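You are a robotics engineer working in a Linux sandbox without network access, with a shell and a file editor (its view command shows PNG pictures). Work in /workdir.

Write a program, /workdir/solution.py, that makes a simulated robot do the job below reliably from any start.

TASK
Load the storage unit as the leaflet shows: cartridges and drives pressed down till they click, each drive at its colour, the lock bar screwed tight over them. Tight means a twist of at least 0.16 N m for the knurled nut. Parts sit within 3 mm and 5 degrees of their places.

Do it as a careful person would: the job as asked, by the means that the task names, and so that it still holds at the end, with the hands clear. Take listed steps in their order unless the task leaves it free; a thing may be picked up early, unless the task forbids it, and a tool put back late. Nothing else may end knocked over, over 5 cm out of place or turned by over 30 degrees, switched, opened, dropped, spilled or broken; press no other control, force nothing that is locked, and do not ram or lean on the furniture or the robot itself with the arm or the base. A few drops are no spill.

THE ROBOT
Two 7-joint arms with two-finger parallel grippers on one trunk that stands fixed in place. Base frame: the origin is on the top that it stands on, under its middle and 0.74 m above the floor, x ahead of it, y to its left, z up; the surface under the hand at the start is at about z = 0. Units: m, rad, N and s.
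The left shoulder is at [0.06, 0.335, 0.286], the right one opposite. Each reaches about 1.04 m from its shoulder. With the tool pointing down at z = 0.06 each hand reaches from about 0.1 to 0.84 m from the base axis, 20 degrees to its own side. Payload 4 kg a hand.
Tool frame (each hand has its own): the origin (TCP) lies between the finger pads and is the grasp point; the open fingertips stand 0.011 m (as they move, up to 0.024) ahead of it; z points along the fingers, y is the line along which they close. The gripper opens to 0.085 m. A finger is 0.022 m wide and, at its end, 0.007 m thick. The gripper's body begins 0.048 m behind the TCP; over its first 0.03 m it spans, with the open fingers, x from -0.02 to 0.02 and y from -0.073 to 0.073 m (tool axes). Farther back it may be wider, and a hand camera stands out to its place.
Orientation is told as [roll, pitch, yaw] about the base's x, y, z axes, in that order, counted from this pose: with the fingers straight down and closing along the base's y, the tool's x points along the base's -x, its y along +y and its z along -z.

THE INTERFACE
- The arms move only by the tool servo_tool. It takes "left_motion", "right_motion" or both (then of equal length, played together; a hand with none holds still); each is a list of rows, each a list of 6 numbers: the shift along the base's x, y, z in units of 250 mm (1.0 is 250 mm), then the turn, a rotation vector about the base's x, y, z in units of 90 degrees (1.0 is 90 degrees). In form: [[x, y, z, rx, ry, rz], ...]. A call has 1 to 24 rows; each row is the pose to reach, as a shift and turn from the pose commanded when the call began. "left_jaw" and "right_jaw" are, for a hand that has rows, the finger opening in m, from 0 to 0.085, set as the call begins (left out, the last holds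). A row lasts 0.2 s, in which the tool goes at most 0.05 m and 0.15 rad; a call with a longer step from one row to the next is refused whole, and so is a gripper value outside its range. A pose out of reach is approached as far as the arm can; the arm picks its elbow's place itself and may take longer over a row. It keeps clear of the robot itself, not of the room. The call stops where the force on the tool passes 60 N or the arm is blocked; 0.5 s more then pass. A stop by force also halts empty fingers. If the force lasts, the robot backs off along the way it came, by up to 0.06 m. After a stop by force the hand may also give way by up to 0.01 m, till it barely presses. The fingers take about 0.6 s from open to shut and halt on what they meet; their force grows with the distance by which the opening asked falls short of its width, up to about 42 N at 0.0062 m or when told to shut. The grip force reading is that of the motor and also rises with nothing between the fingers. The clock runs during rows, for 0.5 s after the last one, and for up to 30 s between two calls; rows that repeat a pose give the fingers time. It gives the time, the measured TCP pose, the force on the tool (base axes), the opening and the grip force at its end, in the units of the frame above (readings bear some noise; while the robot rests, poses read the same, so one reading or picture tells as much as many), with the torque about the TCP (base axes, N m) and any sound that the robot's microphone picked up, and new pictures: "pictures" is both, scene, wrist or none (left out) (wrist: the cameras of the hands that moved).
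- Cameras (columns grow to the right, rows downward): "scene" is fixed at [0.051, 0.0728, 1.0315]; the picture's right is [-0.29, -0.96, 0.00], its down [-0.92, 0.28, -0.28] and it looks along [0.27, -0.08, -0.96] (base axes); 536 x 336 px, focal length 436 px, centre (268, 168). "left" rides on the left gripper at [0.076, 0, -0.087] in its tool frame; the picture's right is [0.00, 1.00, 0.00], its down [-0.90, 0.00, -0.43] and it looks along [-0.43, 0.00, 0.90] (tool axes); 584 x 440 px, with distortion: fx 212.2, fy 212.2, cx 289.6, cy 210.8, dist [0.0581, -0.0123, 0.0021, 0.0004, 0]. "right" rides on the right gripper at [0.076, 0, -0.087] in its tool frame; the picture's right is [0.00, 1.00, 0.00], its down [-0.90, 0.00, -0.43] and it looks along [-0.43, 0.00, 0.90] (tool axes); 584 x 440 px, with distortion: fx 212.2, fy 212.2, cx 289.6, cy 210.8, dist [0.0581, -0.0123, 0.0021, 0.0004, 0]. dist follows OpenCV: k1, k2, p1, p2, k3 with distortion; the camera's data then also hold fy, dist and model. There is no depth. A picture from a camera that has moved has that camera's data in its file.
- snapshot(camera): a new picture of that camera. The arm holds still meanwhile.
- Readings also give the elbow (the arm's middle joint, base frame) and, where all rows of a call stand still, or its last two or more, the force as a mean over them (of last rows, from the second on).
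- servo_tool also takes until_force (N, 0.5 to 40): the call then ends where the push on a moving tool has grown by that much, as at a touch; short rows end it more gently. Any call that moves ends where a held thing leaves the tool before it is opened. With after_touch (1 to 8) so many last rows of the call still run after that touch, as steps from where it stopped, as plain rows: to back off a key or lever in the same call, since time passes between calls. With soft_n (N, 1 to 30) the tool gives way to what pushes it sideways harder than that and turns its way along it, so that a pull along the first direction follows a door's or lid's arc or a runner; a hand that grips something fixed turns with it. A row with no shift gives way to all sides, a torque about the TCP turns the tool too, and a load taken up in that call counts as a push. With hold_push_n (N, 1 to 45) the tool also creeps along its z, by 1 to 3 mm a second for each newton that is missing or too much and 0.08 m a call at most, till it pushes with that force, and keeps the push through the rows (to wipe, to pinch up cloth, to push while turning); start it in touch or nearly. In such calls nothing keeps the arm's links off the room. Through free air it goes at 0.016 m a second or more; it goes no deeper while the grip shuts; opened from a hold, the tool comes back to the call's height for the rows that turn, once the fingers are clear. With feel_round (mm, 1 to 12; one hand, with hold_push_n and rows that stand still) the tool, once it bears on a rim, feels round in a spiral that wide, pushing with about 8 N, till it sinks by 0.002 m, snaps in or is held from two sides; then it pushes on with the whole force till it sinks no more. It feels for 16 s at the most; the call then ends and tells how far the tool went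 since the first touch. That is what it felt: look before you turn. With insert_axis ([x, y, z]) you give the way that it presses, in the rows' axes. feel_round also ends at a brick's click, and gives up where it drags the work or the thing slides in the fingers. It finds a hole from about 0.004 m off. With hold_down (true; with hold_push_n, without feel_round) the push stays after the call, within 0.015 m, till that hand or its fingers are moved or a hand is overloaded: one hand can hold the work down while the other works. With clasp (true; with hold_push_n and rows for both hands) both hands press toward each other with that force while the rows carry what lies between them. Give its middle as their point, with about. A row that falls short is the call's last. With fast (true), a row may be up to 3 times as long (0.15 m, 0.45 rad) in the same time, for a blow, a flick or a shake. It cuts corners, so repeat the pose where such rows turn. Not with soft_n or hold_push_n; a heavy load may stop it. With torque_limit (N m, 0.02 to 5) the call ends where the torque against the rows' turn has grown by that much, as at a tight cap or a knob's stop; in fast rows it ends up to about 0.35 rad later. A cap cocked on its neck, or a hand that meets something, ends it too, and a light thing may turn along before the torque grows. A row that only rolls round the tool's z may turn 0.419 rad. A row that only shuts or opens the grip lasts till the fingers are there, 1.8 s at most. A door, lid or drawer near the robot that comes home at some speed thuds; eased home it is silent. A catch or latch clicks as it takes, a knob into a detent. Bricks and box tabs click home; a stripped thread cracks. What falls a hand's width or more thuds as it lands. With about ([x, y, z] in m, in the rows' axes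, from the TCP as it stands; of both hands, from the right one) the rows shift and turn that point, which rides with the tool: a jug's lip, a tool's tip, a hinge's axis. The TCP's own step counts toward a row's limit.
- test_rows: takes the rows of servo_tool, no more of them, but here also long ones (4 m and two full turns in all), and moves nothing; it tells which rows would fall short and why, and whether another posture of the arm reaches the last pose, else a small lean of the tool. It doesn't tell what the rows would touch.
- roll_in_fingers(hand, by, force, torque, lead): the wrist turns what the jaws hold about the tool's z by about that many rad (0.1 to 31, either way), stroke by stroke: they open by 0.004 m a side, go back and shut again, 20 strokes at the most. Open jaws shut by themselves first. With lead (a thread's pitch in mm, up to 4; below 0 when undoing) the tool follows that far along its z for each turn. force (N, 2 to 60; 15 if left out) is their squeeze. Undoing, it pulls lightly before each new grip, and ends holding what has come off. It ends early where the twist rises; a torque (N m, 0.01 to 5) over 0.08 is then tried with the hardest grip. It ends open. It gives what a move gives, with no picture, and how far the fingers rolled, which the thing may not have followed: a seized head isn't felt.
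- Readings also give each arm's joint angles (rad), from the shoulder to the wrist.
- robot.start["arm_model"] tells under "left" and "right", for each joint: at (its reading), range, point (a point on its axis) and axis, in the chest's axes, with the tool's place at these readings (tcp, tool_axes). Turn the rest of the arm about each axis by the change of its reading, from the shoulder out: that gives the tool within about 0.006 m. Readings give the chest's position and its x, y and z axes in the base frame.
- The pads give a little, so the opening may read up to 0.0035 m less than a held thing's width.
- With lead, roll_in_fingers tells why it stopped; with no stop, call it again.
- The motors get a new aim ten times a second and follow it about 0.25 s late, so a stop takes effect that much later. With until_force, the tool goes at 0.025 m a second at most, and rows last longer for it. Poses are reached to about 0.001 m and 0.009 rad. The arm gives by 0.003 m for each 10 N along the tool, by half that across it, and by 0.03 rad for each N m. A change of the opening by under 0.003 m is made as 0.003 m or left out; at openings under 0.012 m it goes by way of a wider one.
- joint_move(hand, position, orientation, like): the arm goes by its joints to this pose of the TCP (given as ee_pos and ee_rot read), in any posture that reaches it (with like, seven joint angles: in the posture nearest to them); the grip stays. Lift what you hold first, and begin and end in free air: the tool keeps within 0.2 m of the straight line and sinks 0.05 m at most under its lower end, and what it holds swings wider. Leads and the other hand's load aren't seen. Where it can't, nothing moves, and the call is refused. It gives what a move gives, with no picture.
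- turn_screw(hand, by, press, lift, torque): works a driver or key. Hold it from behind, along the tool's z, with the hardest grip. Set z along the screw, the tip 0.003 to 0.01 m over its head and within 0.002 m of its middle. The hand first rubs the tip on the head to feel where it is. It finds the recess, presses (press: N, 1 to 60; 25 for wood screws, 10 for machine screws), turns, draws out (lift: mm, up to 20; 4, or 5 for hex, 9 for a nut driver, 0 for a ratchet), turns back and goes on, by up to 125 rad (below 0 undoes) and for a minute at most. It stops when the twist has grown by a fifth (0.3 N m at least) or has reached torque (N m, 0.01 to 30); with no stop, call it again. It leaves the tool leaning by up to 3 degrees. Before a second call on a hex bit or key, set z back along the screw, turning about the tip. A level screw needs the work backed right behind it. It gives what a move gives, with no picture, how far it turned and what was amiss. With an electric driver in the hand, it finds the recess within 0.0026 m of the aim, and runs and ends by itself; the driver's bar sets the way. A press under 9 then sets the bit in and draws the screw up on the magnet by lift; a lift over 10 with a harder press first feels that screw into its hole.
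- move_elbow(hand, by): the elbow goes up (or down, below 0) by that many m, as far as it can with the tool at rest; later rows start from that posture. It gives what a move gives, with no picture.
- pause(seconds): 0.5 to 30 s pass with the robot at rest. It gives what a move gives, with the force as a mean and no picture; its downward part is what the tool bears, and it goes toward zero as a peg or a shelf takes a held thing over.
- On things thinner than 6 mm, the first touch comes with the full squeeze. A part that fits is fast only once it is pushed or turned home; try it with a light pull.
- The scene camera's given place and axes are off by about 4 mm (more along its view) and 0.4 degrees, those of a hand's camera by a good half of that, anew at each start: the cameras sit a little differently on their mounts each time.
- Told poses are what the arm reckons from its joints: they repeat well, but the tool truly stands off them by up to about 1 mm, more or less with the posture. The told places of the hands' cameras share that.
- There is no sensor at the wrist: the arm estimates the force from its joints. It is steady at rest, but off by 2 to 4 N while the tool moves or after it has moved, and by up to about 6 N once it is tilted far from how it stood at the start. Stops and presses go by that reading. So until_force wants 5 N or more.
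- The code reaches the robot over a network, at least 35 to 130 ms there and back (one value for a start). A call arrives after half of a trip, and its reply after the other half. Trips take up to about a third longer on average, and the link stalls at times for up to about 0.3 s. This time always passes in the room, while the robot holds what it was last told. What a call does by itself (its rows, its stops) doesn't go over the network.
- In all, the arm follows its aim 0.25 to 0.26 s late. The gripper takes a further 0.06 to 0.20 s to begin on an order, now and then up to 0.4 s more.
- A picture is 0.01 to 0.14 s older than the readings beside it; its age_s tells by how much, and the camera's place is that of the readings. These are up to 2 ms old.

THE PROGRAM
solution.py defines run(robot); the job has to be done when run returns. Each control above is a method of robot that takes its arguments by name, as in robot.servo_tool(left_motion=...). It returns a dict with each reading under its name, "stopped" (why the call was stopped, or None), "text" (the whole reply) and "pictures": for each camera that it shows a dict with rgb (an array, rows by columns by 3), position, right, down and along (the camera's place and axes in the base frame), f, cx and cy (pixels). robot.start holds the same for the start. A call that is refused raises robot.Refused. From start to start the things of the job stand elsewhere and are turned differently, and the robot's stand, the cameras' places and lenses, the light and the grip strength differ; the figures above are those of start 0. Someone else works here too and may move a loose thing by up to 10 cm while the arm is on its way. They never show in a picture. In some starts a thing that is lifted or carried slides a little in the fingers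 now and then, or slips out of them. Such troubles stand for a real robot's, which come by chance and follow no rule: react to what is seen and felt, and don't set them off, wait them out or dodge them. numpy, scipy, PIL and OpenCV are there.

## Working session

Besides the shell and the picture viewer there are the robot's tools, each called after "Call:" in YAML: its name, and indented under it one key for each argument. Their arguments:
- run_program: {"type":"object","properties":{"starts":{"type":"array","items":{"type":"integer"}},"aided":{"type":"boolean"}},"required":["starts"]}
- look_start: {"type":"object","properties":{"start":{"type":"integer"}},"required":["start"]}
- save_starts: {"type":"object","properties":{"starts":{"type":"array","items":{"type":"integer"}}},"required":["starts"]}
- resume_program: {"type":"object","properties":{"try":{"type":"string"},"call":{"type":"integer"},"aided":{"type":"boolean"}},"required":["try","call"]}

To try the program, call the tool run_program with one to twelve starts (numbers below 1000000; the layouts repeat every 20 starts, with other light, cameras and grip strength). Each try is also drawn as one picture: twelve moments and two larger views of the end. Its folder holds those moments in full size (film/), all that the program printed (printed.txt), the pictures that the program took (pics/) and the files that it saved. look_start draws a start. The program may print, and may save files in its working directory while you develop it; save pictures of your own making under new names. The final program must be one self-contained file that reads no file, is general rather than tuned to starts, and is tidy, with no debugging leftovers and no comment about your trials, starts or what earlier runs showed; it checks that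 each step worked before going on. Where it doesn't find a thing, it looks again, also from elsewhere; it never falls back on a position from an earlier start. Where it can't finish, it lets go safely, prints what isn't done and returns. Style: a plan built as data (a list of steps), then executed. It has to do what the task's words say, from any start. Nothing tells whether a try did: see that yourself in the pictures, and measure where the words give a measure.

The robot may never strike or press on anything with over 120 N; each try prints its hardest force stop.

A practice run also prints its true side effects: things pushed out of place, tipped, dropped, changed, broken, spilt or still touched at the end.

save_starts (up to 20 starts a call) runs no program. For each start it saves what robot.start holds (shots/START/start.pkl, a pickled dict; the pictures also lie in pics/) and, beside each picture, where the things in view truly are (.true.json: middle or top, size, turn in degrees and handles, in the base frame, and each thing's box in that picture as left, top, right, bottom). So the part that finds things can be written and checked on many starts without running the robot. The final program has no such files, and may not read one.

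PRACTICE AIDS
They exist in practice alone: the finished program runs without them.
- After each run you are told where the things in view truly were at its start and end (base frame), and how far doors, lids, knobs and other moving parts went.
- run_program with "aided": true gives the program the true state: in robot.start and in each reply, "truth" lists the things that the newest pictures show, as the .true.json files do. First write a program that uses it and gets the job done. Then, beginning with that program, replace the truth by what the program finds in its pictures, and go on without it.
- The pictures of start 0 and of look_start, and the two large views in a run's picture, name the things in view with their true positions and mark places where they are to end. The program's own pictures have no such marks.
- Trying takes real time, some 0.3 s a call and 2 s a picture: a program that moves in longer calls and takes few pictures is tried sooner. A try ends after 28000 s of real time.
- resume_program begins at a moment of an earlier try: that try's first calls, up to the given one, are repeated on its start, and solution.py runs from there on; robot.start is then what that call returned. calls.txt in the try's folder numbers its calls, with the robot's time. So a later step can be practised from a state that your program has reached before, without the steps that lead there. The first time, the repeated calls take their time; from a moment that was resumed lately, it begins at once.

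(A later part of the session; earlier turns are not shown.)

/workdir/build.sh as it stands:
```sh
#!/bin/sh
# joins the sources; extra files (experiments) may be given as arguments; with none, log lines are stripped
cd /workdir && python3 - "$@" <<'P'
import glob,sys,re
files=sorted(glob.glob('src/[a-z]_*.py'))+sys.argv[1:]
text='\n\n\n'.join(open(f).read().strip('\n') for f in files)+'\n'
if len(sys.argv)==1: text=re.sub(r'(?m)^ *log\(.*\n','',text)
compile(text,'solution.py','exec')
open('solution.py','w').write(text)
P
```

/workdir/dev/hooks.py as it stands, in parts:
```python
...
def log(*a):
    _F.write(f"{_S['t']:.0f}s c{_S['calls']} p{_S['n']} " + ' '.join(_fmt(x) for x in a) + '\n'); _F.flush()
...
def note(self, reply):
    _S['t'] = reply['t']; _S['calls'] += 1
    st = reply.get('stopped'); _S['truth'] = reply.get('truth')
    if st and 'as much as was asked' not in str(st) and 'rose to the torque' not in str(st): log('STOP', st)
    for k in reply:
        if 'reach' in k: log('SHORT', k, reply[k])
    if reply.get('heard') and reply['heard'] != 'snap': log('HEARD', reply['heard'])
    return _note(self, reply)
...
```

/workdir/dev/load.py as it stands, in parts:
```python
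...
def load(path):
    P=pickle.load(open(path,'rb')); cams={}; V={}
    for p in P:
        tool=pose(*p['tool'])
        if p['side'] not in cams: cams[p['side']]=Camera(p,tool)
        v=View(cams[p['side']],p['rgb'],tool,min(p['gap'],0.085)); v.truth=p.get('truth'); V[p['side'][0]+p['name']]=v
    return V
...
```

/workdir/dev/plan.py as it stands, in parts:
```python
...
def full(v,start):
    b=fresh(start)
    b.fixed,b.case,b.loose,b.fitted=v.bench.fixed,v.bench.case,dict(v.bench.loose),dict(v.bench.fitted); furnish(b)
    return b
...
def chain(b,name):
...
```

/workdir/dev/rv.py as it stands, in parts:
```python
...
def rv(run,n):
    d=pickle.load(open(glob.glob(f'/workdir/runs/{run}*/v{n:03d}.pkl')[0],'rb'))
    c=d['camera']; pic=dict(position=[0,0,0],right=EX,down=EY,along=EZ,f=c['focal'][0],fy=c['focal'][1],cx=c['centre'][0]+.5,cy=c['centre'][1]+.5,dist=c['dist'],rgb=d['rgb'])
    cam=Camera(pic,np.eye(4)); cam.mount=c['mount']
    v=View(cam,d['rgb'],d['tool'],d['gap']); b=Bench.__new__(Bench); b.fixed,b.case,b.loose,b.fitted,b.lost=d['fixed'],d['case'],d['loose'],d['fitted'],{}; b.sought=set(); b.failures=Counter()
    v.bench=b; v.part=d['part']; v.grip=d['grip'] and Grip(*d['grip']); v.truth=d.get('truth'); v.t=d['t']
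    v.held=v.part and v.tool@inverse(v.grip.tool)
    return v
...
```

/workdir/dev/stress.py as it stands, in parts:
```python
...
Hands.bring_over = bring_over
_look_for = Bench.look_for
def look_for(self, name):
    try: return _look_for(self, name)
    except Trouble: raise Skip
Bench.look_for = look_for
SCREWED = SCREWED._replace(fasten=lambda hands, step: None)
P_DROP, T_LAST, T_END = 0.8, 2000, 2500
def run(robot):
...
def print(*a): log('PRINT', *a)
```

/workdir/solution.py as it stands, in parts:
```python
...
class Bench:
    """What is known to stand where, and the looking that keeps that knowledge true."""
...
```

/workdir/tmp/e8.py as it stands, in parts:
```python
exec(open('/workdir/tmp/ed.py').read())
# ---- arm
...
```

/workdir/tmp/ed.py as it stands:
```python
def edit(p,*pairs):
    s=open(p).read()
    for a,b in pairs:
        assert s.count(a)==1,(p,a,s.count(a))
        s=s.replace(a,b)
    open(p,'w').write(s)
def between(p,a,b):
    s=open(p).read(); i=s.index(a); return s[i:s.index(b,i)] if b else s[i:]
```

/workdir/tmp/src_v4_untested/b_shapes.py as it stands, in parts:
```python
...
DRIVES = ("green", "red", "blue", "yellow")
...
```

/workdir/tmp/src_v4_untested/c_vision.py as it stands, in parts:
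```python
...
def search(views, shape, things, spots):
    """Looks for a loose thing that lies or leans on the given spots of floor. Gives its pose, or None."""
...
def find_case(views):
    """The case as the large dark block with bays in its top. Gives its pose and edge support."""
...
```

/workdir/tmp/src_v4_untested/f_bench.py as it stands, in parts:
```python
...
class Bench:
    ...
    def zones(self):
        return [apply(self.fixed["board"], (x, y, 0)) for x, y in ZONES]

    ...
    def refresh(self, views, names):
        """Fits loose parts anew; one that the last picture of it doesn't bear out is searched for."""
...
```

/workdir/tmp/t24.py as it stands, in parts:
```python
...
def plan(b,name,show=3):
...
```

```bash
cd /workdir; export OMP_NUM_THREADS=1 OPENBLAS_NUM_THREADS=1
cat > dev/bench_plan.py <<'P'
exec(open('/workdir/dev/plan.py').read())
import re
D=pickle.load(open('/workdir/tmp/fallen.pkl','rb')); k,m=map(int,sys.argv[2].split('/'))
keys=[key for key in sorted(D) if re.search(sys.argv[1],f"{key[0][9:]}:{key[1]} {D[key]['name']}")]
for key in keys[k::m]:
    d=D[key]; v=rv(key[0],d['sets'][0][-1]); b=full(v,int(key[0][9:])); name=d['name']; b.fitted.pop(name,None); b.loose[name]=d['T']
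    print(f"{key[0][9:]}:{key[1]} s{d['sup']:.2f}",chain(b,name),flush=True)
P
(python3 dev/bench_plan.py . 0/2 > tmp/o1 2>&1 &); timeout 560 python3 dev/bench_plan.py . 1/2 > tmp/o2 2>&1; cat tmp/o1 tmp/o2 | sort | cut -c1-330
```

```text
100:21 s0.77 power at [ -4. -83. 133.] lean12 | fit r (0, 0) m2.19 tilt12/0 yaw-91/-90 0.6s
100:37 s0.84 fan at [ 33.   7. 138.] lean0 | fit l (1, 0) m2.23 tilt0/0 yaw85/90 0.7s
101:115 s0.84 yellow at [-91. 270.  22.] lean94 | set down l (0, 105) m1.95 tilt15/15 yaw7/90 to [121. 379.  13.] lean90 2.5s | set down l (1, -45) m1.83 tilt45/45 yaw-90/120 to [ 41. 379.  64.] lean0 1.6s | fit l (1, 0) m2.21 tilt0/0 yaw120/90 0.6s
101:21 s0.77 power at [  80. -319.   58.] lean1 | fit r (0, 0) m2.23 tilt1/0 yaw-95/-90 0.8s
101:36 s0.83 fan at [ 173. -275.   36.] lean97 | set down r (3, -105) m2.14 tilt8/15 yaw-2/-90 to [ 120. -381.   37.] lean90 6.4s | set down r (3, -60) m2.10 tilt30/60 yaw-90/-90 to [ 120. -381.   58.] lean0 3.4s | fit r (0, 0) m2.23 tilt0/0 yaw180/-90 1.6s
101:62 s0.85 green at [  4. 198.  68.] lean19 | fit l (0, 0) m2.00 tilt19/0 yaw90/90 0.5s
101:75 s0.95 red at [ 10. 150.  63.] lean19 | set down l (6, 0) m1.76 tilt19/0 yaw176/90 to [120. 379.  64.] lean0 3.9s | fit l (0, 0) m2.29 tilt0/0 yaw180/90 0.8s
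101:96 s0.91 blue at [-31. 179.  23.] lean91 | set down l (1, -90) m1.96 tilt1/0 yaw99/90 to [121. 379.  14.] lean90 3.8s | set down l (1, -60) m1.83 tilt30/60 yaw90/90 to [121. 379.  64.] lean0 1.4s | fit l (1, 0) m2.29 tilt0/0 yaw90/90 0.8s
102:109 s0.83 blue at [ 102. -379.   15.] lean90 | set down r (1, -60) m1.95 tilt30/60 yaw90/30 to [ 102. -380.   64.] lean0 1.2s | fit r (0, 0) m2.29 tilt0/0 yaw-150/-90 0.9s
102:155 s0.82 yellow at [  1. 268.  64.] lean0 | fit l (0, 0) m2.21 tilt0/0 yaw91/90 0.8s
102:168 s0.93 bar at [-142. -126.   10.] lean178 | fit l (1, 0) m1.69 tilt2/0 yaw169/90 0.1s
102:181 s0.96 nut 1 at [-89.  60.  12.] lean1 | fit l (0, 0) m1.63 tilt1/0 yaw0/90 0.3s
102:193 s0.77 nut 2 at [-38. -67.  93.] lean1 | NONE 5.4s
102:38 s0.86 green at [  1. 197.  68.] lean20 | fit l (0, 0) m1.90 tilt20/0 yaw90/90 0.5s
102:52 s0.94 red at [  5. 321.  67.] lean6 | fit l (1, 0) m2.27 tilt6/0 yaw90/90 0.5s
102:77 s0.91 blue at [ 94. -41.  54.] lean137 | set down r (0, 135) m1.94 tilt2/45 yaw-179/-90 to [ 102. -380.   14.] lean90 3.2s | set down r (1, -45) m1.83 tilt45/45 yaw90/-120 to [ 102. -380.   64.] lean0 1.6s | fit r (1, 0) m2.29 tilt0/0 yaw-120/-90 0.9s
103:104 s0.88 blue at [  0.  -0. 140.] lean18 | fit l (1, 0) m2.22 tilt18/0 yaw90/90 0.5s
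103:120 s0.87 yellow at [111. -11.  43.] lean90 | set down l (2, 90) m2.19 tilt0/0 yaw-178/90 to [119. 381.  43.] lean90 9.2s | set down l (3, -60) m2.10 tilt30/60 yaw-90/-60 to [119. 221.  64.] lean0 4.9s | fit l (1, 0) m2.21 tilt0/0 yaw30/90 0.9s
103:128 s0.84 yellow at [119. 332.  44.] lean90 | set down l (3, -60) m2.10 tilt30/60 yaw-79/-60 to [119. 221.  64.] lean0 5.0s | fit l (1, 0) m2.21 tilt0/0 yaw30/90 0.7s
103:136 s0.84 yellow at [ 87. 193.  20.] lean86 | set down l (1, -60) m2.02 tilt26/60 yaw-140/90 to [119. 381.  64.] lean0 1.9s | fit l (1, 0) m2.21 tilt0/0 yaw90/90 0.9s
103:156 s0.87 bar at [ -75. -220.   20.] lean0 | fit r (1, 0) m1.82 tilt0/0 yaw-89/-90 0.2s
103:170 s0.75 nut 1 at [-113.  227.   18.] lean85 | set down l (2, -60) m1.26 tilt29/35 yaw86/90 to [119. 381.  16.] lean25 2.8s | fit l (12, 0) m1.69 tilt0/0 yaw90/90 0.5s
103:183 s0.80 nut 1 at [-75. -37.  14.] lean178 | set down l (20, -120) m0.95 tilt62/30 yaw-148/90 to [-120.  -40.   18.] lean90 29.8s | set down r (21, 75) m1.41 tilt15/50 yaw-90/150 to [-120.   40.   16.] lean25 2.1s | fit l (12, 0) m1.69 tilt0/0 yaw90/90 0.4s
103:23 s0.88 fan at [  25. -237.   27.] lean90 | set down r (1, -45) m2.26 tilt45/45 yaw-104/-90 to [  21. -379.   58.] lean0 3.4s | fit r (1, 0) m2.23 tilt0/0 yaw-90/-90 1.0s
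103:48 s0.79 green at [  3. 175.  63.] lean17 | fit r (1, 0) m2.00 tilt17/0 yaw-92/-90 0.5s
103:79 s0.89 red at [ -0. 320.  65.] lean1 | fit l (0, 0) m2.28 tilt1/0 yaw90/90 0.6s
103:95 s0.77 blue at [  0. 154.  65.] lean11 | fit l (0, 0) m2.20 tilt11/0 yaw90/90 0.6s
104:18 s0.81 power at [  33. -269.   67.] lean0 | fit r (0, 0) m2.23 tilt0/0 yaw-100/-90 0.8s
104:36 s0.74 fan at [  95. -378.   58.] lean0 | fit r (0, 0) m2.23 tilt0/0 yaw-128/-90 0.9s
104:49 s0.85 green at [  0. 216.  72.] lean1 | fit l (0, 0) m2.21 tilt1/0 yaw87/90 0.7s
104:62 s0.89 red at [-113.   16.   14.] lean90 | set down l (4, 75) m1.18 tilt15/15 yaw84/60 to [-119.  101.   13.] lean90 5.1s | set down r (1, -60) m1.83 tilt30/60 yaw-120/-30 to [-119.  101.   64.] lean0 1.8s | fit l (0, 0) m2.29 tilt0/0 yaw150/90 0.7s
105:29 s0.93 fan at [  86. -314.   58.] lean0 | fit r (0, 0) m2.23 tilt0/0 yaw-91/-90 0.9s
105:41 s0.79 green at [  0. 196.  65.] lean22 | fit r (1, 0) m2.07 tilt22/0 yaw-90/-90 0.8s
105:65 s0.94 red at [-280.   17.   35.] lean90 | set down r (7, -45) m1.74 tilt53/45 yaw-22/-90 to [  21. -380.   64.] lean0 6.1s | fit r (0, 0) m2.29 tilt0/0 yaw180/-90 1.4s
106:104 s0.91 blue at [ -1. 164.  64.] lean0 | fit r (1, 0) m2.28 tilt0/0 yaw-90/-90 0.8s
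106:117 s0.91 yellow at [-141.  277.   14.] lean90 | set down l (1, -60) m1.95 tilt30/60 yaw-119/90 to [119. 381.  63.] lean0 1.7s | fit l (1, 0) m2.21 tilt0/0 yaw90/90 0.8s
106:133 s0.81 bar at [ -80. -182.   19.] lean3 | shove r None m0.00 tilt20/20 yaw-180/-180 to [ -20. -286.   19.] lean3 3.7s | fit r (0, 30) m1.44 tilt30/30 yaw-102/-90 2.1s
106:21 s0.88 power at [  58. -379.   58.] lean0 | fit r (0, 0) m2.23 tilt0/0 yaw-153/-90 0.7s
106:29 s0.95 power at [  63. -188.   33.] lean82 | set down r (1, -60) m2.32 tilt22/60 yaw67/30 to [  60. -379.   58.] lean0 2.1s | fit r (0, 0) m2.23 tilt0/0 yaw-150/-90 0.8s
106:48 s0.87 fan at [ 101. -381.   19.] lean91 | set down r (1, -45) m2.24 tilt46/45 yaw89/-120 to [ 101. -379.   58.] lean0 2.0s | fit r (1, 0) m2.23 tilt0/0 yaw-120/-90 0.9s
106:59 s0.84 fan at [ 22.  37. 139.] lean22 | fit r (0, 0) m2.15 tilt22/0 yaw-95/-90 0.7s
106:78 s0.83 green at [ -1. 226.  66.] lean11 | fit r (0, 0) m2.17 tilt11/0 yaw-90/-90 0.5s
106:91 s0.81 red at [ -1. 130.  64.] lean13 | fit r (1, 0) m1.95 tilt13/0 yaw-90/-90 0.5s
107:18 s0.92 power at [  47. -212.   31.] lean90 | set down r (1, -60) m2.30 tilt30/60 yaw73/60 to [  40. -380.   58.] lean0 2.5s | fit r (0, 0) m2.23 tilt0/0 yaw-120/-90 0.8s
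107:39 s0.89 fan at [ 140. -195.   38.] lean90 | set down r (2, -90) m2.19 tilt0/0 yaw8/-90 to [ 120. -381.   37.] lean90 6.6s | set down r (2, -60) m2.10 tilt30/60 yaw-90/-90 to [ 120. -381.   58.] lean0 3.4s | fit r (1, 0) m2.23 tilt0/0 yaw180/-90 1.6s
107:75 s0.82 red at [ 18. 112. 143.] lean0 | fit l (0, 0) m2.28 tilt0/0 yaw88/90 0.6s
108:125 s0.61 blue at [ -1. 134.  69.] lean28 | fit r (1, 0) m1.87 tilt28/0 yaw-90/-90 0.5s
108:147 s0.91 bar at [-94. -89.  11.] lean178 | NONE 3.2s
108:32 s0.95 fan at [ 120. -302.   58.] lean0 | fit r (1, 0) m2.23 tilt0/0 yaw-92/-90 0.9s
108:45 s0.81 green at [-18. 125.  79.] lean33 | fit r (1, 0) m2.04 tilt33/0 yaw-90/-90 0.7s
108:80 s0.60 red at [ -1. 178.  68.] lean22 | fit r (1, 0) m2.18 tilt22/0 yaw-90/-90 0.5s
109:124 s0.88 blue at [ 15. -12. 115.] lean45 | set down r (3, 45) m2.12 tilt0/45 yaw-180/-90 to [  22. -380.   64.] lean0 5.4s | fit r (0, 0) m2.29 tilt0/0 yaw180/-90 1.3s
109:140 s0.85 yellow at [136.  36.  43.] lean90 | set down l (2, -90) m2.19 tilt0/0 yaw-1/90 to [118. 381.  43.] lean90 8.1s | set down l (2, -60) m2.10 tilt30/60 yaw90/90 to [118. 381.  64.] lean0 3.9s | fit l (0, 0) m2.21 tilt0/0 yaw180/90 1.3s
109:18 s0.93 power at [  12. -137.   64.] lean11 | fit r (0, 0) m2.17 tilt11/0 yaw-90/-89 0.5s
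109:31 s0.92 fan at [  71. -244.   28.] lean90 | set down r (1, -60) m2.26 tilt30/60 yaw-33/-90 to [  63. -380.   58.] lean0 2.0s | fit r (1, 0) m2.23 tilt0/0 yaw-90/-90 0.9s
109:47 s0.73 green at [  0. 139.  63.] lean0 | fit l (0, 0) m2.21 tilt0/0 yaw89/90 0.5s
109:60 s0.87 red at [ -3. 188.  62.] lean32 | fit r (1, 0) m1.96 tilt32/0 yaw-89/-90 0.4s
110:30 s0.87 fan at [ 113. -368.   19.] lean90 | set down r (1, -60) m2.25 tilt30/60 yaw-53/-90 to [ 104. -379.   58.] lean0 2.5s | fit r (1, 0) m2.23 tilt0/0 yaw-90/-90 1.1s
110:48 s0.88 green at [ 68. 241.  19.] lean95 | set down l (1, -60) m1.84 tilt35/60 yaw44/90 to [117. 381.  64.] lean0 1.3s | fit l (1, 0) m2.21 tilt0/0 yaw90/91 0.7s
110:64 s0.88 red at [ -1. 162. 180.] lean0 | fit l (0, 0) m2.28 tilt0/0 yaw94/91 0.6s
111:106 s0.96 nut 1 at [-132.    8.   13.] lean1 | fit r (13, 0) m1.65 tilt1/0 yaw-90/-90 0.5s
111:118 s0.82 nut 2 at [ -78. -159.   17.] lean88 | set down r (25, 135) m1.43 tilt45/45 yaw-74/-90 to [  38. -378.   18.] lean90 6.0s | set down r (22, 75) m1.26 tilt21/50 yaw-4/120 to [ 118. -299.   16.] lean25 3.7s | fit r (13, 0) m1.69 tilt0/0 yaw-90/-90 0.4s
111:126 s0.81 nut 2 at [ -78. -162.   18.] lean88 | set down r (25, 135) m1.37 tilt45/45 yaw-74/-90 to [  38. -378.   18.] lean90 6.4s | set down r (22, 75) m1.26 tilt21/50 yaw-4/120 to [ 118. -298.   16.] lean25 2.7s | fit r (13, 0) m1.69 tilt0/0 yaw-90/-90 0.3s
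111:134 s0.82 nut 2 at [ -77. -160.   18.] lean90 | set down r (25, 150) m1.40 tilt60/60 yaw-83/-90 to [  38. -378.   18.] lean90 8.0s | set down r (22, 75) m1.26 tilt21/50 yaw-4/120 to [ 118. -298.   16.] lean25 3.6s | fit r (13, 0) m1.69 tilt0/0 yaw-90/-90 0.4s
111:18 s0.85 power at [   8. -106.  138.] lean0 | fit r (0, 0) m2.23 tilt0/0 yaw-92/-90 0.6s
111:37 s0.95 fan at [ 127. -321.   19.] lean90 | set down r (1, -60) m2.24 tilt30/60 yaw61/30 to [ 118. -378.   58.] lean0 2.6s | fit r (0, 0) m2.23 tilt0/0 yaw-150/-90 1.0s
111:58 s0.88 red at [-15.  12. 116.] lean40 | set down r (3, 45) m2.11 tilt5/45 yaw-0/-90 to [  38. -378.   64.] lean0 5.0s | fit r (0, 0) m2.29 tilt0/0 yaw180/-90 1.4s
111:74 s0.88 blue at [  1. -12.  76.] lean1 | fit r (1, 0) m2.28 tilt1/0 yaw-90/-90 0.5s
111:80 s0.85 yellow at [  3. 127.  64.] lean0 | fit r (0, 0) m2.08 tilt0/0 yaw-93/-90 0.6s
111:93 s0.90 bar at [-120. -114.   11.] lean1 | fit l (0, 0) m1.59 tilt1/0 yaw82/90 0.1s
25:45 s0.86 blue at [ -5. 137.  66.] lean31 | fit r (5, 0) m1.39 tilt31/0 yaw-90/-90 0.7s
28:63 s0.98 nut 1 at [-133.   83.   13.] lean1 | fit r (13, 0) m1.67 tilt1/0 yaw-90/-90 0.7s
42:29 s0.87 fan at [ 103. -382.   19.] lean90 | set down r (1, -45) m2.25 tilt45/45 yaw90/-120 to [ 103. -379.   57.] lean0 2.4s | fit r (1, 0) m2.23 tilt0/0 yaw-120/-90 0.9s
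42:46 s0.82 green at [ -7.  39. 132.] lean151 | set down r (1, -90) m2.00 tilt61/0 yaw-94/-90 to [   2. -379.   14.] lean90 7.6s | set down r (1, -60) m1.83 tilt30/60 yaw-90/-120 to [   2. -379.   64.] lean0 1.8s | fit r (1, 0) m2.21 tilt0/0 yaw-120/-90 0.9s
51:29 s0.93 fan at [ 178. -323.   33.] lean96 | set down r (2, -90) m2.17 tilt6/0 yaw-29/-90 to [ 120. -380.   37.] lean90 5.9s | set down r (2, -60) m2.10 tilt30/60 yaw-90/-90 to [ 120. -380.   58.] lean0 3.3s | fit r (1, 0) m2.23 tilt0/0 yaw180/-90 1.0s
52:68 s0.81 nut 2 at [-167.  252.    9.] lean36 | set down l (3, 75) m1.40 tilt39/50 yaw0/60 to [ 98. 223.  16.] lean25 6.6s | fit l (12, 0) m1.69 tilt0/0 yaw90/90 0.6s
59:48 s0.90 blue at [  0. -13.  75.] lean1 | fit r (1, 0) m2.28 tilt1/0 yaw-89/-90 0.5s
65:23 s0.91 power at [ 129. -233.   22.] lean90 | set down r (0, 90) m2.38 tilt1/0 yaw-134/-90 to [ 119. -380.   22.] lean90 4.8s | set down r (1, -60) m2.30 tilt30/60 yaw90/30 to [ 119. -380.   58.] lean0 1.4s | fit r (0, 0) m2.23 tilt0/0 yaw-150/-90 0.7s
66:29 s0.88 fan at [ 106. -379.   19.] lean90 | set down r (1, -45) m2.25 tilt45/45 yaw90/-120 to [ 100. -379.   58.] lean0 2.1s | fit r (1, 0) m2.23 tilt0/0 yaw-120/-90 0.9s
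66:40 s0.86 fan at [ 174. -337.   35.] lean96 | set down r (2, -90) m2.17 tilt7/0 yaw-37/-90 to [ 120. -379.   37.] lean90 6.5s | set down r (2, -60) m2.10 tilt30/60 yaw-90/-90 to [ 120. -379.   58.] lean0 3.2s | fit r (1, 0) m2.23 tilt0/0 yaw180/-90 1.0s
71:26 s0.79 fan at [ 120. -382.   19.] lean90 | set down r (1, -45) m2.25 tilt45/45 yaw86/30 to [ 117. -381.   58.] lean0 2.0s | fit r (0, 0) m2.23 tilt0/0 yaw-150/-90 0.8s
72:18 s0.93 power at [  34. -328.   22.] lean90 | set down r (1, -60) m2.11 tilt30/60 yaw10/60 to [  59. -379.   58.] lean0 2.4s | fit r (0, 0) m2.23 tilt0/0 yaw-120/-90 0.8s
72:29 s0.90 power at [  61. -379.   58.] lean0 | fit r (0, 0) m2.23 tilt0/0 yaw-120/-90 0.7s
72:54 s0.94 red at [-10. 379.  18.] lean96 | set down l (1, -90) m2.15 tilt6/0 yaw101/90 to [120. 380.  13.] lean90 3.1s | set down l (1, -60) m1.83 tilt30/60 yaw90/90 to [120. 380.  64.] lean0 1.6s | fit l (1, 0) m2.29 tilt0/0 yaw90/90 0.9s
72:94 s0.85 nut 2 at [139. 333.  17.] lean88 | set down l (1, 75) m1.56 tilt13/50 yaw-122/-120 to [119. 381.  16.] lean25 2.6s | fit l (12, 0) m1.69 tilt0/0 yaw90/90 0.6s
75:46 s0.94 yellow at [ -3. 139.  65.] lean33 | fit r (1, 0) m1.75 tilt33/0 yaw-90/-90 6.3s
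75:69 s0.98 nut 2 at [-116. -143.   13.] lean2 | fit r (23, 15) m1.50 tilt13/15 yaw-15/-105 6.5s
```

```bash
cd /workdir; python3 - <<'P'
exec(open('/workdir/tmp/ed.py').read())
edit('dev/stress.py',("""_look_for = Bench.look_for
def look_for(self, name):
    try: return _look_for(self, name)
    except Trouble: raise Skip
Bench.look_for = look_for""","""_locate = Bench.locate
def locate(self, name):
    try: return _locate(self, name)
    except Trouble as trouble:
        if "can't be found" in str(trouble): raise Skip
        raise
Bench.locate = locate"""),("P_DROP, T_LAST, T_END = 0.8, 2000, 2500","P_DROP, T_LAST, T_END = 0.8, 2600, 3200"))
edit('dev/hooks.py',("log('STOP', st)","log('STOP', st, reply[self.side + '_ee_pos'], reply[self.side + '_elbow'], reply[self.side + '_wrist_force'])"))
P
python3 -m pyflakes --version; ./build.sh dev/hooks.py dev/stress.py && python3 -c "
import solution; print('ok')"
```

```text
ok
python3.13: No module named pyflakes
```

Call:
run_program:
  starts: [152,153,154,155,156,157,158,159,160,161,162,163]
  aided: true

```text
start 152: the simulator could not run this start; take another

start 153: the simulator could not run this start; take another

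start 154: the simulator could not run this start; take another

start 155: the simulator could not run this start; take another

start 156: the simulator could not run this start; take another

start 157: the program did not end by itself; ended at 153 s after 80 calls; force stops 0; side effects: none; picture: runs/018_start157/film.png
truly, at the start (base frame, m): lock bar middle [0.28, -0.3, 0.02], turned -90.0 degrees; green drive caddy middle [0.355, 0.136, 0.064], turned -90.0 degrees; red drive caddy middle [0.355, 0.24, 0.064], turned -90.0 degrees; blue drive caddy middle [0.355, 0.084, 0.064], turned -90.0 degrees; yellow drive caddy middle [0.355, 0.188, 0.064], turned -90.0 degrees; fan cartridge middle [0.39, -0.26, 0.058], turned -90.0 degrees; power cartridge middle [0.366, -0.406, 0.022], turned 175.0 degrees; knurled nut middle [0.268, -0.137, 0.013], turned -49.0 degrees; knurled nut middle [0.267, -0.064, 0.013], turned -119.0 degrees; storage case middle [0.355, -0.08, 0.078], turned -90.0 degrees; storage unit leaflet middle [0.632, -0.097, 0.133], turned -90.0 degrees; beige job board middle [0.355, -0.08, 0.008], turned -90.0 degrees
truly, at the end (base frame, m): lock bar middle [0.28, -0.3, 0.02], turned -90.0 degrees; green drive caddy middle [0.355, 0.136, 0.064], turned -90.0 degrees; red drive caddy middle [0.355, 0.24, 0.064], turned -90.0 degrees; blue drive caddy middle [0.355, 0.084, 0.064], turned -90.0 degrees; yellow drive caddy middle [0.355, 0.188, 0.064], turned -90.0 degrees; fan cartridge middle [0.39, -0.26, 0.058], turned -90.0 degrees; power cartridge middle [0.366, -0.406, 0.022], turned 175.0 degrees; knurled nut middle [0.268, -0.137, 0.013], turned -49.0 degrees; knurled nut middle [0.267, -0.064, 0.013], turned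 -119.0 degrees; storage case middle [0.355, -0.08, 0.078], turned -90.0 degrees; beige job board middle [0.355, -0.08, 0.008], turned -90.0 degrees; storage unit leaflet middle [0.632, -0.097, 0.133], turned -90.0 degrees

start 158: the simulator could not run this start; take another

start 159: the simulator could not run this start; take another

start 160: the simulator could not run this start; take another

start 161: the simulator could not run this start; take another

start 162: the simulator could not run this start; take another

start 163: the simulator could not run this start; take another
```

```bash
cd /workdir; ls -d runs/018*; ls runs/018_start157 | head -30; cat runs/018_start157/printed.txt | tail -20; tail -20 runs/018_start157/log.txt; tail -3 runs/018_start157/calls.txt; free -m; df -h /workdir /tmp; cat /sys/fs/cgroup/memory.max /sys/fs/cgroup/memory.events 2>/dev/null; ps aux --sort=-rss | head -8
```

```text
runs/018_start152
runs/018_start153
runs/018_start154
runs/018_start155
runs/018_start156
runs/018_start157
runs/018_start158
runs/018_start159
runs/018_start160
runs/018_start161
runs/018_start162
runs/018_start163
calls.txt
film
film.png
log.txt
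pics
printed.txt
solution.py
v001.pkl
v002.pkl
v003.pkl
v004.pkl
v005.pkl
v006.pkl
v007.pkl
v008.pkl
v009.pkl
v010.pkl
v011.pkl
v012.pkl
v013.pkl
v014.pkl
v015.pkl
153s c63 p15 guess resting_guesses [0.356 0.240 0.064] 0.000 True 0.786 1.3 0.936
153s c63 p15 guess leaning_guesses [0.356 0.240 0.064] 0.000 True 0.787 1.3 0.936
153s c63 p15 search red [[0.356 0.240 0.064] 0.000]
153s c63 p15 guess resting_guesses [0.355 0.084 0.064] 0.000 True 0.846 1.0 0.840
153s c63 p15 guess resting_guesses [0.355 0.084 0.064] 180.0 True 0.645 0.653 0.190
153s c63 p15 guess leaning_guesses [0.355 0.084 0.064] 0.000 True 0.848 1.0 0.840
153s c63 p15 guess leaning_guesses [0.341 0.085 0.058] 80.4 False 0.395 0.391 0.189
153s c63 p15 guess leaning_guesses [0.355 0.084 0.064] 180.0 True 0.648 0.652 0.190
153s c63 p15 search blue [[0.355 0.084 0.064] 0.000]
153s c63 p15 guess resting_guesses [0.356 0.188 0.064] 0.000 True 0.885 0.978 0.959
153s c63 p15 search yellow [[0.356 0.188 0.064] 0.000]
153s c63 p15 refresh green 3 [0.003 0.002 -0.000] 0.000 0.883 0.829 True
153s c63 p15 refresh red 3 [-0.001 0.005 0.000] 0.000 0.834 0.813 True
153s c63 p15 refresh blue 3 [-0.000 -0.001 0.000] 0.000 0.846 0.864 True
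153s c63 p15 refresh yellow 3 [0.005 -0.005 -0.000] 0.000 0.888 0.870 True
153s c63 p15 guess resting_guesses [0.268 -0.137 0.013] 0.000 True 0.945 1.3 0.865
153s c63 p15 search nut 1 [[0.268 -0.137 0.013] 0.000]
153s c63 p15 guess resting_guesses [0.267 -0.064 0.013] 0.000 True 0.969 1.3 0.879
153s c63 p15 search nut 2 [[0.267 -0.064 0.013] 0.000]
153s c63 p15 refresh nut 1 4 [-0.002 0.001 0.000] 0.000 0.942 0.987 True
78 151.3 s test_rows
79 152.5 s servo_tool
80 153.2 s servo_tool
               total        used        free      shared  buff/cache   available
Mem:            3984         312        3741          13         108        3671
Swap:              0           0           0
Filesystem      Size  Used Avail Use% Mounted on
/dev/vda        252G  6.7G   75G   9% /
/dev/vda        252G  6.7G   75G   9% /
USER       PID %CPU %MEM    VSZ   RSS TTY      STAT START   TIME COMMAND
root         1  0.6  0.3  67624 14628 ?        S<Ll 06:45   3:20 /process_api --firecracker-init --addr 0.0.0.0:2024 --max-ws-buffer-size 32768 --block-local-connections --log-vsock-port 5002 --control-vsock-port 5001 --listen-vsock-port 2024 --tcp-readiness-only --auth-required
agent    31901  0.0  0.1   7112  4224 ?        R    15:13   0:00 ps aux --sort=-rss
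agent      447  0.0  0.0   6192  3412 ?        Ss   06:45   0:00 bash /dev/fd/3
agent    31887  0.0  0.0   6192  3404 ?        S    15:13   0:00 bash /dev/fd/3
agent    31902  0.0  0.0   7696  3316 ?        S    15:13   0:00 head -8
agent    31888  0.0  0.0   5932  3108 ?        S    15:13   0:00 bash /dev/fd/3
```

```bash
cd /workdir; for d in runs/018*; do echo "$d: $(ls $d | wc -l) files; $(ls -l --time-style=+%T $d/log.txt | awk '{print $6}'); $(tail -1 $d/log.txt | cut -c1-100); $(tail -1 $d/printed.txt 2>/dev/null| cut -c1-100)"; done; ls -l --time-style=+%T runs/018_start157/ | head -12;  ls -l --time-style=+%T runs/018_start152/; dmesg 2>/dev/null | tail -5
```

```text
runs/018_start152: 20 files; 15:07:22; 187s c67 p16 guess resting_guesses [0.137 0.275 0.012] 90.0 True 0.582 0.732 0.825; 
runs/018_start153: 19 files; 15:12:27; 163s c63 p15 refresh yellow 2 [0.121 -0.179 0.000] 0.000 0.924 0.862 True; 
runs/018_start154: 19 files; 15:12:37; 169s c63 p15 search red [[0.355 0.240 0.064] 0.000]; 
runs/018_start155: 19 files; 15:06:43; 197s c63 p15 refresh yellow 2 [0.162 -0.140 0.000] 0.000 0.939 0.931 True; 
runs/018_start156: 19 files; 15:13:00; 197s c63 p15 refresh yellow 2 [0.100 -0.061 0.000] 0.000 0.853 0.826 True; 
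runs/018_start157: 22 files; 15:03:37; 153s c63 p15 refresh nut 1 4 [-0.002 0.001 0.000] 0.000 0.942 0.987 True; 
runs/018_start158: 20 files; 15:12:42; 161s c67 p16 guess leaning_guesses [0.350 0.183 0.058] 80.6 False 0.436 0.254 0.114; 
runs/018_start159: 20 files; 15:12:47; 180s c68 p16 guess resting_guesses [0.355 0.134 0.064] 180.0 True 0.648 0.597 0.217; 
runs/018_start160: 20 files; 15:07:27; 165s c67 p16 guess leaning_guesses [0.356 0.290 0.064] 0.000 True 0.678 1.2 0.936; 
runs/018_start161: 19 files; 15:12:43; 166s c63 p15 refresh nut 2 2 [-0.010 -0.034 -0.000] 0.000 0.988 0.988 True; 
runs/018_start162: 19 files; 15:06:22; 163s c64 p15 guess resting_guesses [0.355 0.290 0.064] 0.000 True 0.798 1.3 0.929; 
runs/018_start163: 19 files; 15:06:26; 181s c63 p15 guess resting_guesses [0.355 0.184 0.064] 180.0 True 0.654 0.653 0.303; 
total 13036
-rw-r--r-- 1 agent agent    1668 00:00:00 calls.txt
drwxr-xr-x 2 agent agent    4096 15:06:15 film
-rw-r--r-- 1 agent agent 1548640 00:00:00 film.png
-rw-r--r-- 1 agent agent    4118 15:03:37 log.txt
drwxr-xr-x 2 agent agent    4096 15:00:23 pics
-rw-r--r-- 1 agent agent       0 14:57:30 printed.txt
-rw-r--r-- 1 agent agent  105551 14:57:30 solution.py
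-rw-r--r-- 1 agent agent  773848 14:57:39 v001.pkl
-rw-r--r-- 1 agent agent  774365 14:57:47 v002.pkl
-rw-r--r-- 1 agent agent  774365 14:57:55 v003.pkl
-rw-r--r-- 1 agent agent  774365 14:58:03 v004.pkl
total 12268
-rw-r--r-- 1 agent agent   3793 15:07:22 log.txt
drwxr-xr-x 2 agent agent   4096 15:02:16 pics
-rw-r--r-- 1 agent agent      0 14:57:30 printed.txt
-rw-r--r-- 1 agent agent 105551 14:57:29 solution.py
-rw-r--r-- 1 agent agent 773848 14:57:46 v001.pkl
-rw-r--r-- 1 agent agent 774365 14:57:56 v002.pkl
-rw-r--r-- 1 agent agent 774365 14:58:03 v003.pkl
-rw-r--r-- 1 agent agent 774365 14:58:12 v004.pkl
-rw-r--r-- 1 agent agent 774364 14:58:26 v005.pkl
-rw-r--r-- 1 agent agent 774364 14:58:49 v006.pkl
-rw-r--r-- 1 agent agent 774364 14:58:57 v007.pkl
-rw-r--r-- 1 agent agent 774364 14:59:05 v008.pkl
-rw-r--r-- 1 agent agent 774365 14:59:21 v009.pkl
-rw-r--r-- 1 agent agent 774365 14:59:26 v010.pkl
-rw-r--r-- 1 agent agent 774365 14:59:31 v011.pkl
-rw-r--r-- 1 agent agent 774365 14:59:39 v012.pkl
-rw-r--r-- 1 agent agent 774365 14:59:46 v013.pkl
-rw-r--r-- 1 agent agent 774866 15:02:01 v014.pkl
-rw-r--r-- 1 agent agent 774866 15:02:09 v015.pkl
-rw-r--r-- 1 agent agent 774866 15:02:16 v016.pkl
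```

```bash
cd /workdir; for d in runs/018*; do echo "$d: $(ls -l --time-style=+%T $d/v01[0-9].pkl | awk '{printf "%s ", $6}') log $(ls -l --time-style=+%T $d/log.txt | awk '{print $6}')"; done; cat runs/018_start153/log.txt | cut -c1-130; grep -h cpu runs/013*/log.txt runs/015*/log.txt | awk '{printf "%s ", $NF}'
```

```text
runs/018_start152: 14:59:26 14:59:31 14:59:39 14:59:46 15:02:01 15:02:09 15:02:16  log 15:07:22
runs/018_start153: 15:00:19 15:00:27 15:00:34 15:02:27 15:02:34 15:02:41  log 15:12:27
runs/018_start154: 14:59:45 14:59:53 15:00:00 15:02:36 15:02:43 15:02:50  log 15:12:37
runs/018_start155: 14:59:28 14:59:39 14:59:47 15:02:01 15:02:08 15:02:15  log 15:06:43
runs/018_start156: 15:00:25 15:00:40 15:00:47 15:03:36 15:06:10 15:06:20  log 15:13:00
runs/018_start157: 14:59:13 14:59:19 14:59:25 15:00:08 15:00:16 15:00:23  log 15:03:37
runs/018_start158: 15:00:14 15:00:20 15:00:27 15:00:35 15:02:27 15:02:33 15:02:40  log 15:12:42
runs/018_start159: 14:59:44 14:59:51 14:59:59 15:00:08 15:03:26 15:03:34 15:06:11  log 15:12:47
runs/018_start160: 14:59:37 14:59:44 14:59:52 15:00:00 15:02:03 15:02:10 15:02:16  log 15:07:27
runs/018_start161: 15:00:23 15:00:31 15:00:39 15:02:41 15:02:49 15:02:55  log 15:12:43
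runs/018_start162: 14:59:43 14:59:50 14:59:57 15:02:06 15:02:14 15:02:20  log 15:06:22
runs/018_start163: 14:59:29 14:59:36 14:59:43 15:01:23 15:01:30 15:01:37  log 15:06:26
10s c6 p1 find_case [0.359 -0.031 -0.002] 0.204 0.980
10s c6 p1 board [0.359 -0.029 -0.000] 0.142 0.856
34s c17 p4 calibrated right [0.355 -0.030 -0.000] 0.143 0.983 3 [0.079 -0.001 -0.088]
50s c22 p5 find_case [0.355 -0.031 -0.000] -0.121 0.991
50s c22 p5 board [0.355 -0.030 -0.000] 0.046 0.874
74s c33 p8 calibrated left [0.355 -0.030 -0.000] 0.444 0.975 3 [0.074 0.001 -0.085]
74s c33 p8 board [0.355 -0.029 -0.000] 0.198 0.813
93s c38 p9 case [0.188 -0.014 -0.135] -0.135 0.092 0.951
115s c50 p12 guess resting_guesses [0.390 -0.300 0.058] 0.000 True 0.908 1.2 0.895
115s c50 p12 search power [[0.390 -0.300 0.058] 0.000]
115s c50 p12 guess resting_guesses [0.455 -0.100 0.019] 90.0 True 0.934 1.6 0.829
115s c50 p12 search fan [[0.455 -0.100 0.019] 90.0]
115s c50 p12 guess resting_guesses [0.280 -0.250 0.020] 0.000 True 0.818 2.4 0.898
115s c50 p12 guess resting_guesses [0.280 -0.260 0.020] 0.000 True 0.643 2.0 0.836
115s c50 p12 guess resting_guesses [0.280 -0.250 0.020] 0.000 True 0.821 2.4 0.898
115s c50 p12 guess resting_guesses [0.280 -0.250 0.020] 180.0 True 0.818 2.4 0.898
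115s c50 p12 guess resting_guesses [0.280 -0.250 0.020] 180.0 True 0.819 2.4 0.898
115s c50 p12 guess resting_guesses [0.280 -0.260 0.020] 180.0 True 0.646 2.0 0.836
115s c50 p12 guess resting_guesses [0.280 -0.240 0.020] 180.0 True 0.644 1.9 0.814
115s c50 p12 guess resting_guesses [0.280 -0.250 0.020] 0.000 True 0.818 2.4 0.898
115s c50 p12 guess leaning_guesses [0.280 -0.250 0.020] 0.000 True 0.818 2.4 0.898
115s c50 p12 guess leaning_guesses [0.280 -0.250 0.020] 0.000 True 0.818 2.4 0.898
115s c50 p12 guess leaning_guesses [0.280 -0.250 0.020] 180.0 True 0.819 2.4 0.898
115s c50 p12 guess leaning_guesses [0.280 -0.250 0.020] 0.000 True 0.819 2.4 0.898
115s c50 p12 guess leaning_guesses [0.280 -0.250 0.020] 180.0 True 0.819 2.4 0.898
115s c50 p12 guess leaning_guesses [0.281 -0.249 0.027] 148.7 False 0.683 2.1 0.934
115s c50 p12 guess leaning_guesses [0.280 -0.250 0.020] 0.000 True 0.819 2.4 0.898
115s c50 p12 guess leaning_guesses [0.280 -0.250 0.020] 180.0 True 0.821 2.4 0.898
115s c50 p12 search bar [[0.280 -0.250 0.020] 0.000]
115s c50 p12 refresh power 3 [-0.000 -0.001 0.000] 0.000 0.908 0.911 True
115s c50 p12 refresh fan 2 [-0.010 -0.042 -0.000] 90.0 0.926 0.982 True
115s c50 p12 refresh bar 3 [-0.004 0.008 0.000] 0.000 0.818 0.991 True
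163s c63 p15 guess resting_guesses [0.355 0.186 0.064] 0.000 True 0.883 0.846 0.598
163s c63 p15 search green [[0.355 0.186 0.064] 0.000]
163s c63 p15 guess resting_guesses [0.354 0.290 0.064] 0.000 True 0.810 1.3 0.942
163s c63 p15 guess leaning_guesses [0.354 0.290 0.064] 0.000 True 0.808 1.3 0.942
163s c63 p15 guess leaning_guesses [0.357 0.304 0.066] 21.0 False 0.465 0.530 0.744
163s c63 p15 guess leaning_guesses [0.353 0.290 0.064] 180.0 True 0.662 0.545 0.255
163s c63 p15 search red [[0.354 0.290 0.064] 0.000]
163s c63 p15 guess resting_guesses [0.355 0.134 0.064] 0.000 True 0.854 0.919 0.849
163s c63 p15 search blue [[0.355 0.134 0.064] 0.000]
163s c63 p15 guess resting_guesses [0.354 0.238 0.064] 0.000 True 0.920 1.0 0.965
163s c63 p15 search yellow [[0.354 0.238 0.064] 0.000]
163s c63 p15 refresh green 3 [0.001 0.015 -0.000] 0.000 0.882 0.912 True
163s c63 p15 refresh red 3 [0.000 0.005 -0.000] 0.000 0.851 0.827 True
163s c63 p15 refresh blue 3 [-0.004 -0.003 -0.000] 0.000 0.856 0.863 True
163s c63 p15 refresh yellow 2 [0.121 -0.179 0.000] 0.000 0.924 0.862 True
115.7 140.2 154.9 152.7 213.0 138.6 136.8 184.0 150.9 190.4 156.8 123.0 
```

```bash
cd /workdir; export OMP_NUM_THREADS=1 OPENBLAS_NUM_THREADS=1
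cat > tmp/t37.py <<'P'
exec(open('/workdir/dev/rv.py').read())
import resource, cProfile, pstats
cv2.setNumThreads(1)
def rss(): return resource.getrusage(resource.RUSAGE_SELF).ru_maxrss//1024
run='018_start153'
print('loaded',rss())
b=rv(run,12).bench; b.loose={}; b.arms=[]; z=b.zones()
pr=cProfile.Profile(); pr.enable()
t0=time.process_time(); print(find_case([rv(run,1)])[1],time.process_time()-t0,rss())
for point,names,ns in ((z[0],('power','fan','bar'),(10,11,12)),(z[1],DRIVES,(13,14,15)),(z[2],('nut 1','nut 2'),(2,3,4,6,7,8))):
    V=[rv(run,n) for n in ns]
    if len(V)==6:
        for i,v in enumerate(V): v.camera.mount=rv(run,12 if i<3 else 15).camera.mount
    for name in names:
        t0=time.process_time(); print(name,b.search(name,V,point,0.4),f'{time.process_time()-t0:.1f}s',rss(),flush=True)
    t0=time.process_time(); b.refresh(V,names); print('refresh',f'{time.process_time()-t0:.1f}s',rss())
pr.disable(); pstats.Stats(pr).sort_stats('cumtime').print_stats(32)
P
python3 tmp/t37.py 2>&1 | cut -c1-150 | grep -v '^$'
```

```text
loaded 84
0.9796238244514106 3.729272436 132
power True 2.4s 181
fan True 2.5s 228
bar True 16.1s 343
refresh 0.9s 343
green True 2.5s 351
red True 16.2s 450
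blue True 2.2s 450
yellow True 1.8s 450
refresh 1.6s 450
nut 1 True 4.4s 472
nut 2 True 4.3s 566
refresh 2.3s 568
         19810499 function calls (19803921 primitive calls) in 61.063 seconds
   Ordered by: cumulative time
   List reduced from 412 to 32 due to restriction <32>
   ncalls  tottime  percall  cumtime  percall filename:lineno(function)
        9    0.004    0.000   52.397    5.822 /workdir/src/f_bench.py:160(search)
        9    0.002    0.000   52.110    5.790 /workdir/src/c_vision.py:437(search)
      183    0.560    0.003   26.896    0.147 /workdir/src/c_vision.py:280(__call__)
      387    1.118    0.003   22.549    0.058 /workdir/src/c_vision.py:190(fit)
       35    0.009    0.000   21.391    0.611 /workdir/src/c_vision.py:381(refine)
       26    0.015    0.001   18.773    0.722 /workdir/src/c_vision.py:321(best)
        2    0.029    0.014   16.252    8.126 /workdir/src/c_vision.py:426(leaning_guesses)
    38379    4.684    0.000   16.018    0.000 /workdir/src/c_vision.py:249(sighted)
    12731    2.157    0.000   14.406    0.001 /workdir/src/c_vision.py:271(outlined)
        9    0.007    0.001   12.983    1.443 /workdir/src/c_vision.py:415(resting_guesses)
       39    0.005    0.000   11.878    0.305 /workdir/src/c_vision.py:368(free_fit)
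    12815    1.153    0.000   11.145    0.001 /workdir/src/c_vision.py:264(painted)
       24    0.105    0.004    9.439    0.393 /workdir/src/c_vision.py:307(climb)
36312/29780    0.053    0.000    8.989    0.000 {built-in method builtins.max}
     5397    2.401    0.000    8.481    0.002 /workdir/src/c_vision.py:138(edge_points)
     5144    1.530    0.000    8.309    0.002 /workdir/src/c_vision.py:167(edge_offsets)
       10    0.009    0.001    6.109    0.611 /workdir/src/c_vision.py:232(__init__)
      126    0.001    0.000    5.732    0.045 /workdir/src/c_vision.py:373(<genexpr>)
        3    0.001    0.000    4.847    1.616 /workdir/src/f_bench.py:205(refresh)
     6896    0.251    0.000    4.623    0.001 {built-in method builtins.sum}
    20576    0.889    0.000    4.371    0.000 /workdir/src/c_vision.py:174(<genexpr>)
    20832    4.091    0.000    4.188    0.000 /workdir/src/b_shapes.py:307(ray_depth)
    38277    2.156    0.000    3.807    0.000 /workdir/src/c_vision.py:259(facing)
   509206    3.786    0.000    3.786    0.000 {method 'reduce' of 'numpy.ufunc' objects}
        1    0.008    0.008    3.724    3.724 /workdir/src/c_vision.py:476(find_case)
    36261    0.113    0.000    3.516    0.000 /workdir/src/c_vision.py:73(project)
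    15432    0.056    0.000    3.482    0.000 /workdir/src/c_vision.py:76(sample)
    15534    3.436    0.000    3.436    0.000 {remap}
    77212    3.344    0.000    3.344    0.000 {method 'take' of 'numpy.ndarray' objects}
       44    0.020    0.000    3.314    0.075 /workdir/src/c_vision.py:236(<genexpr>)
       34    0.562    0.017    3.293    0.097 /workdir/src/c_vision.py:85(expected)
```

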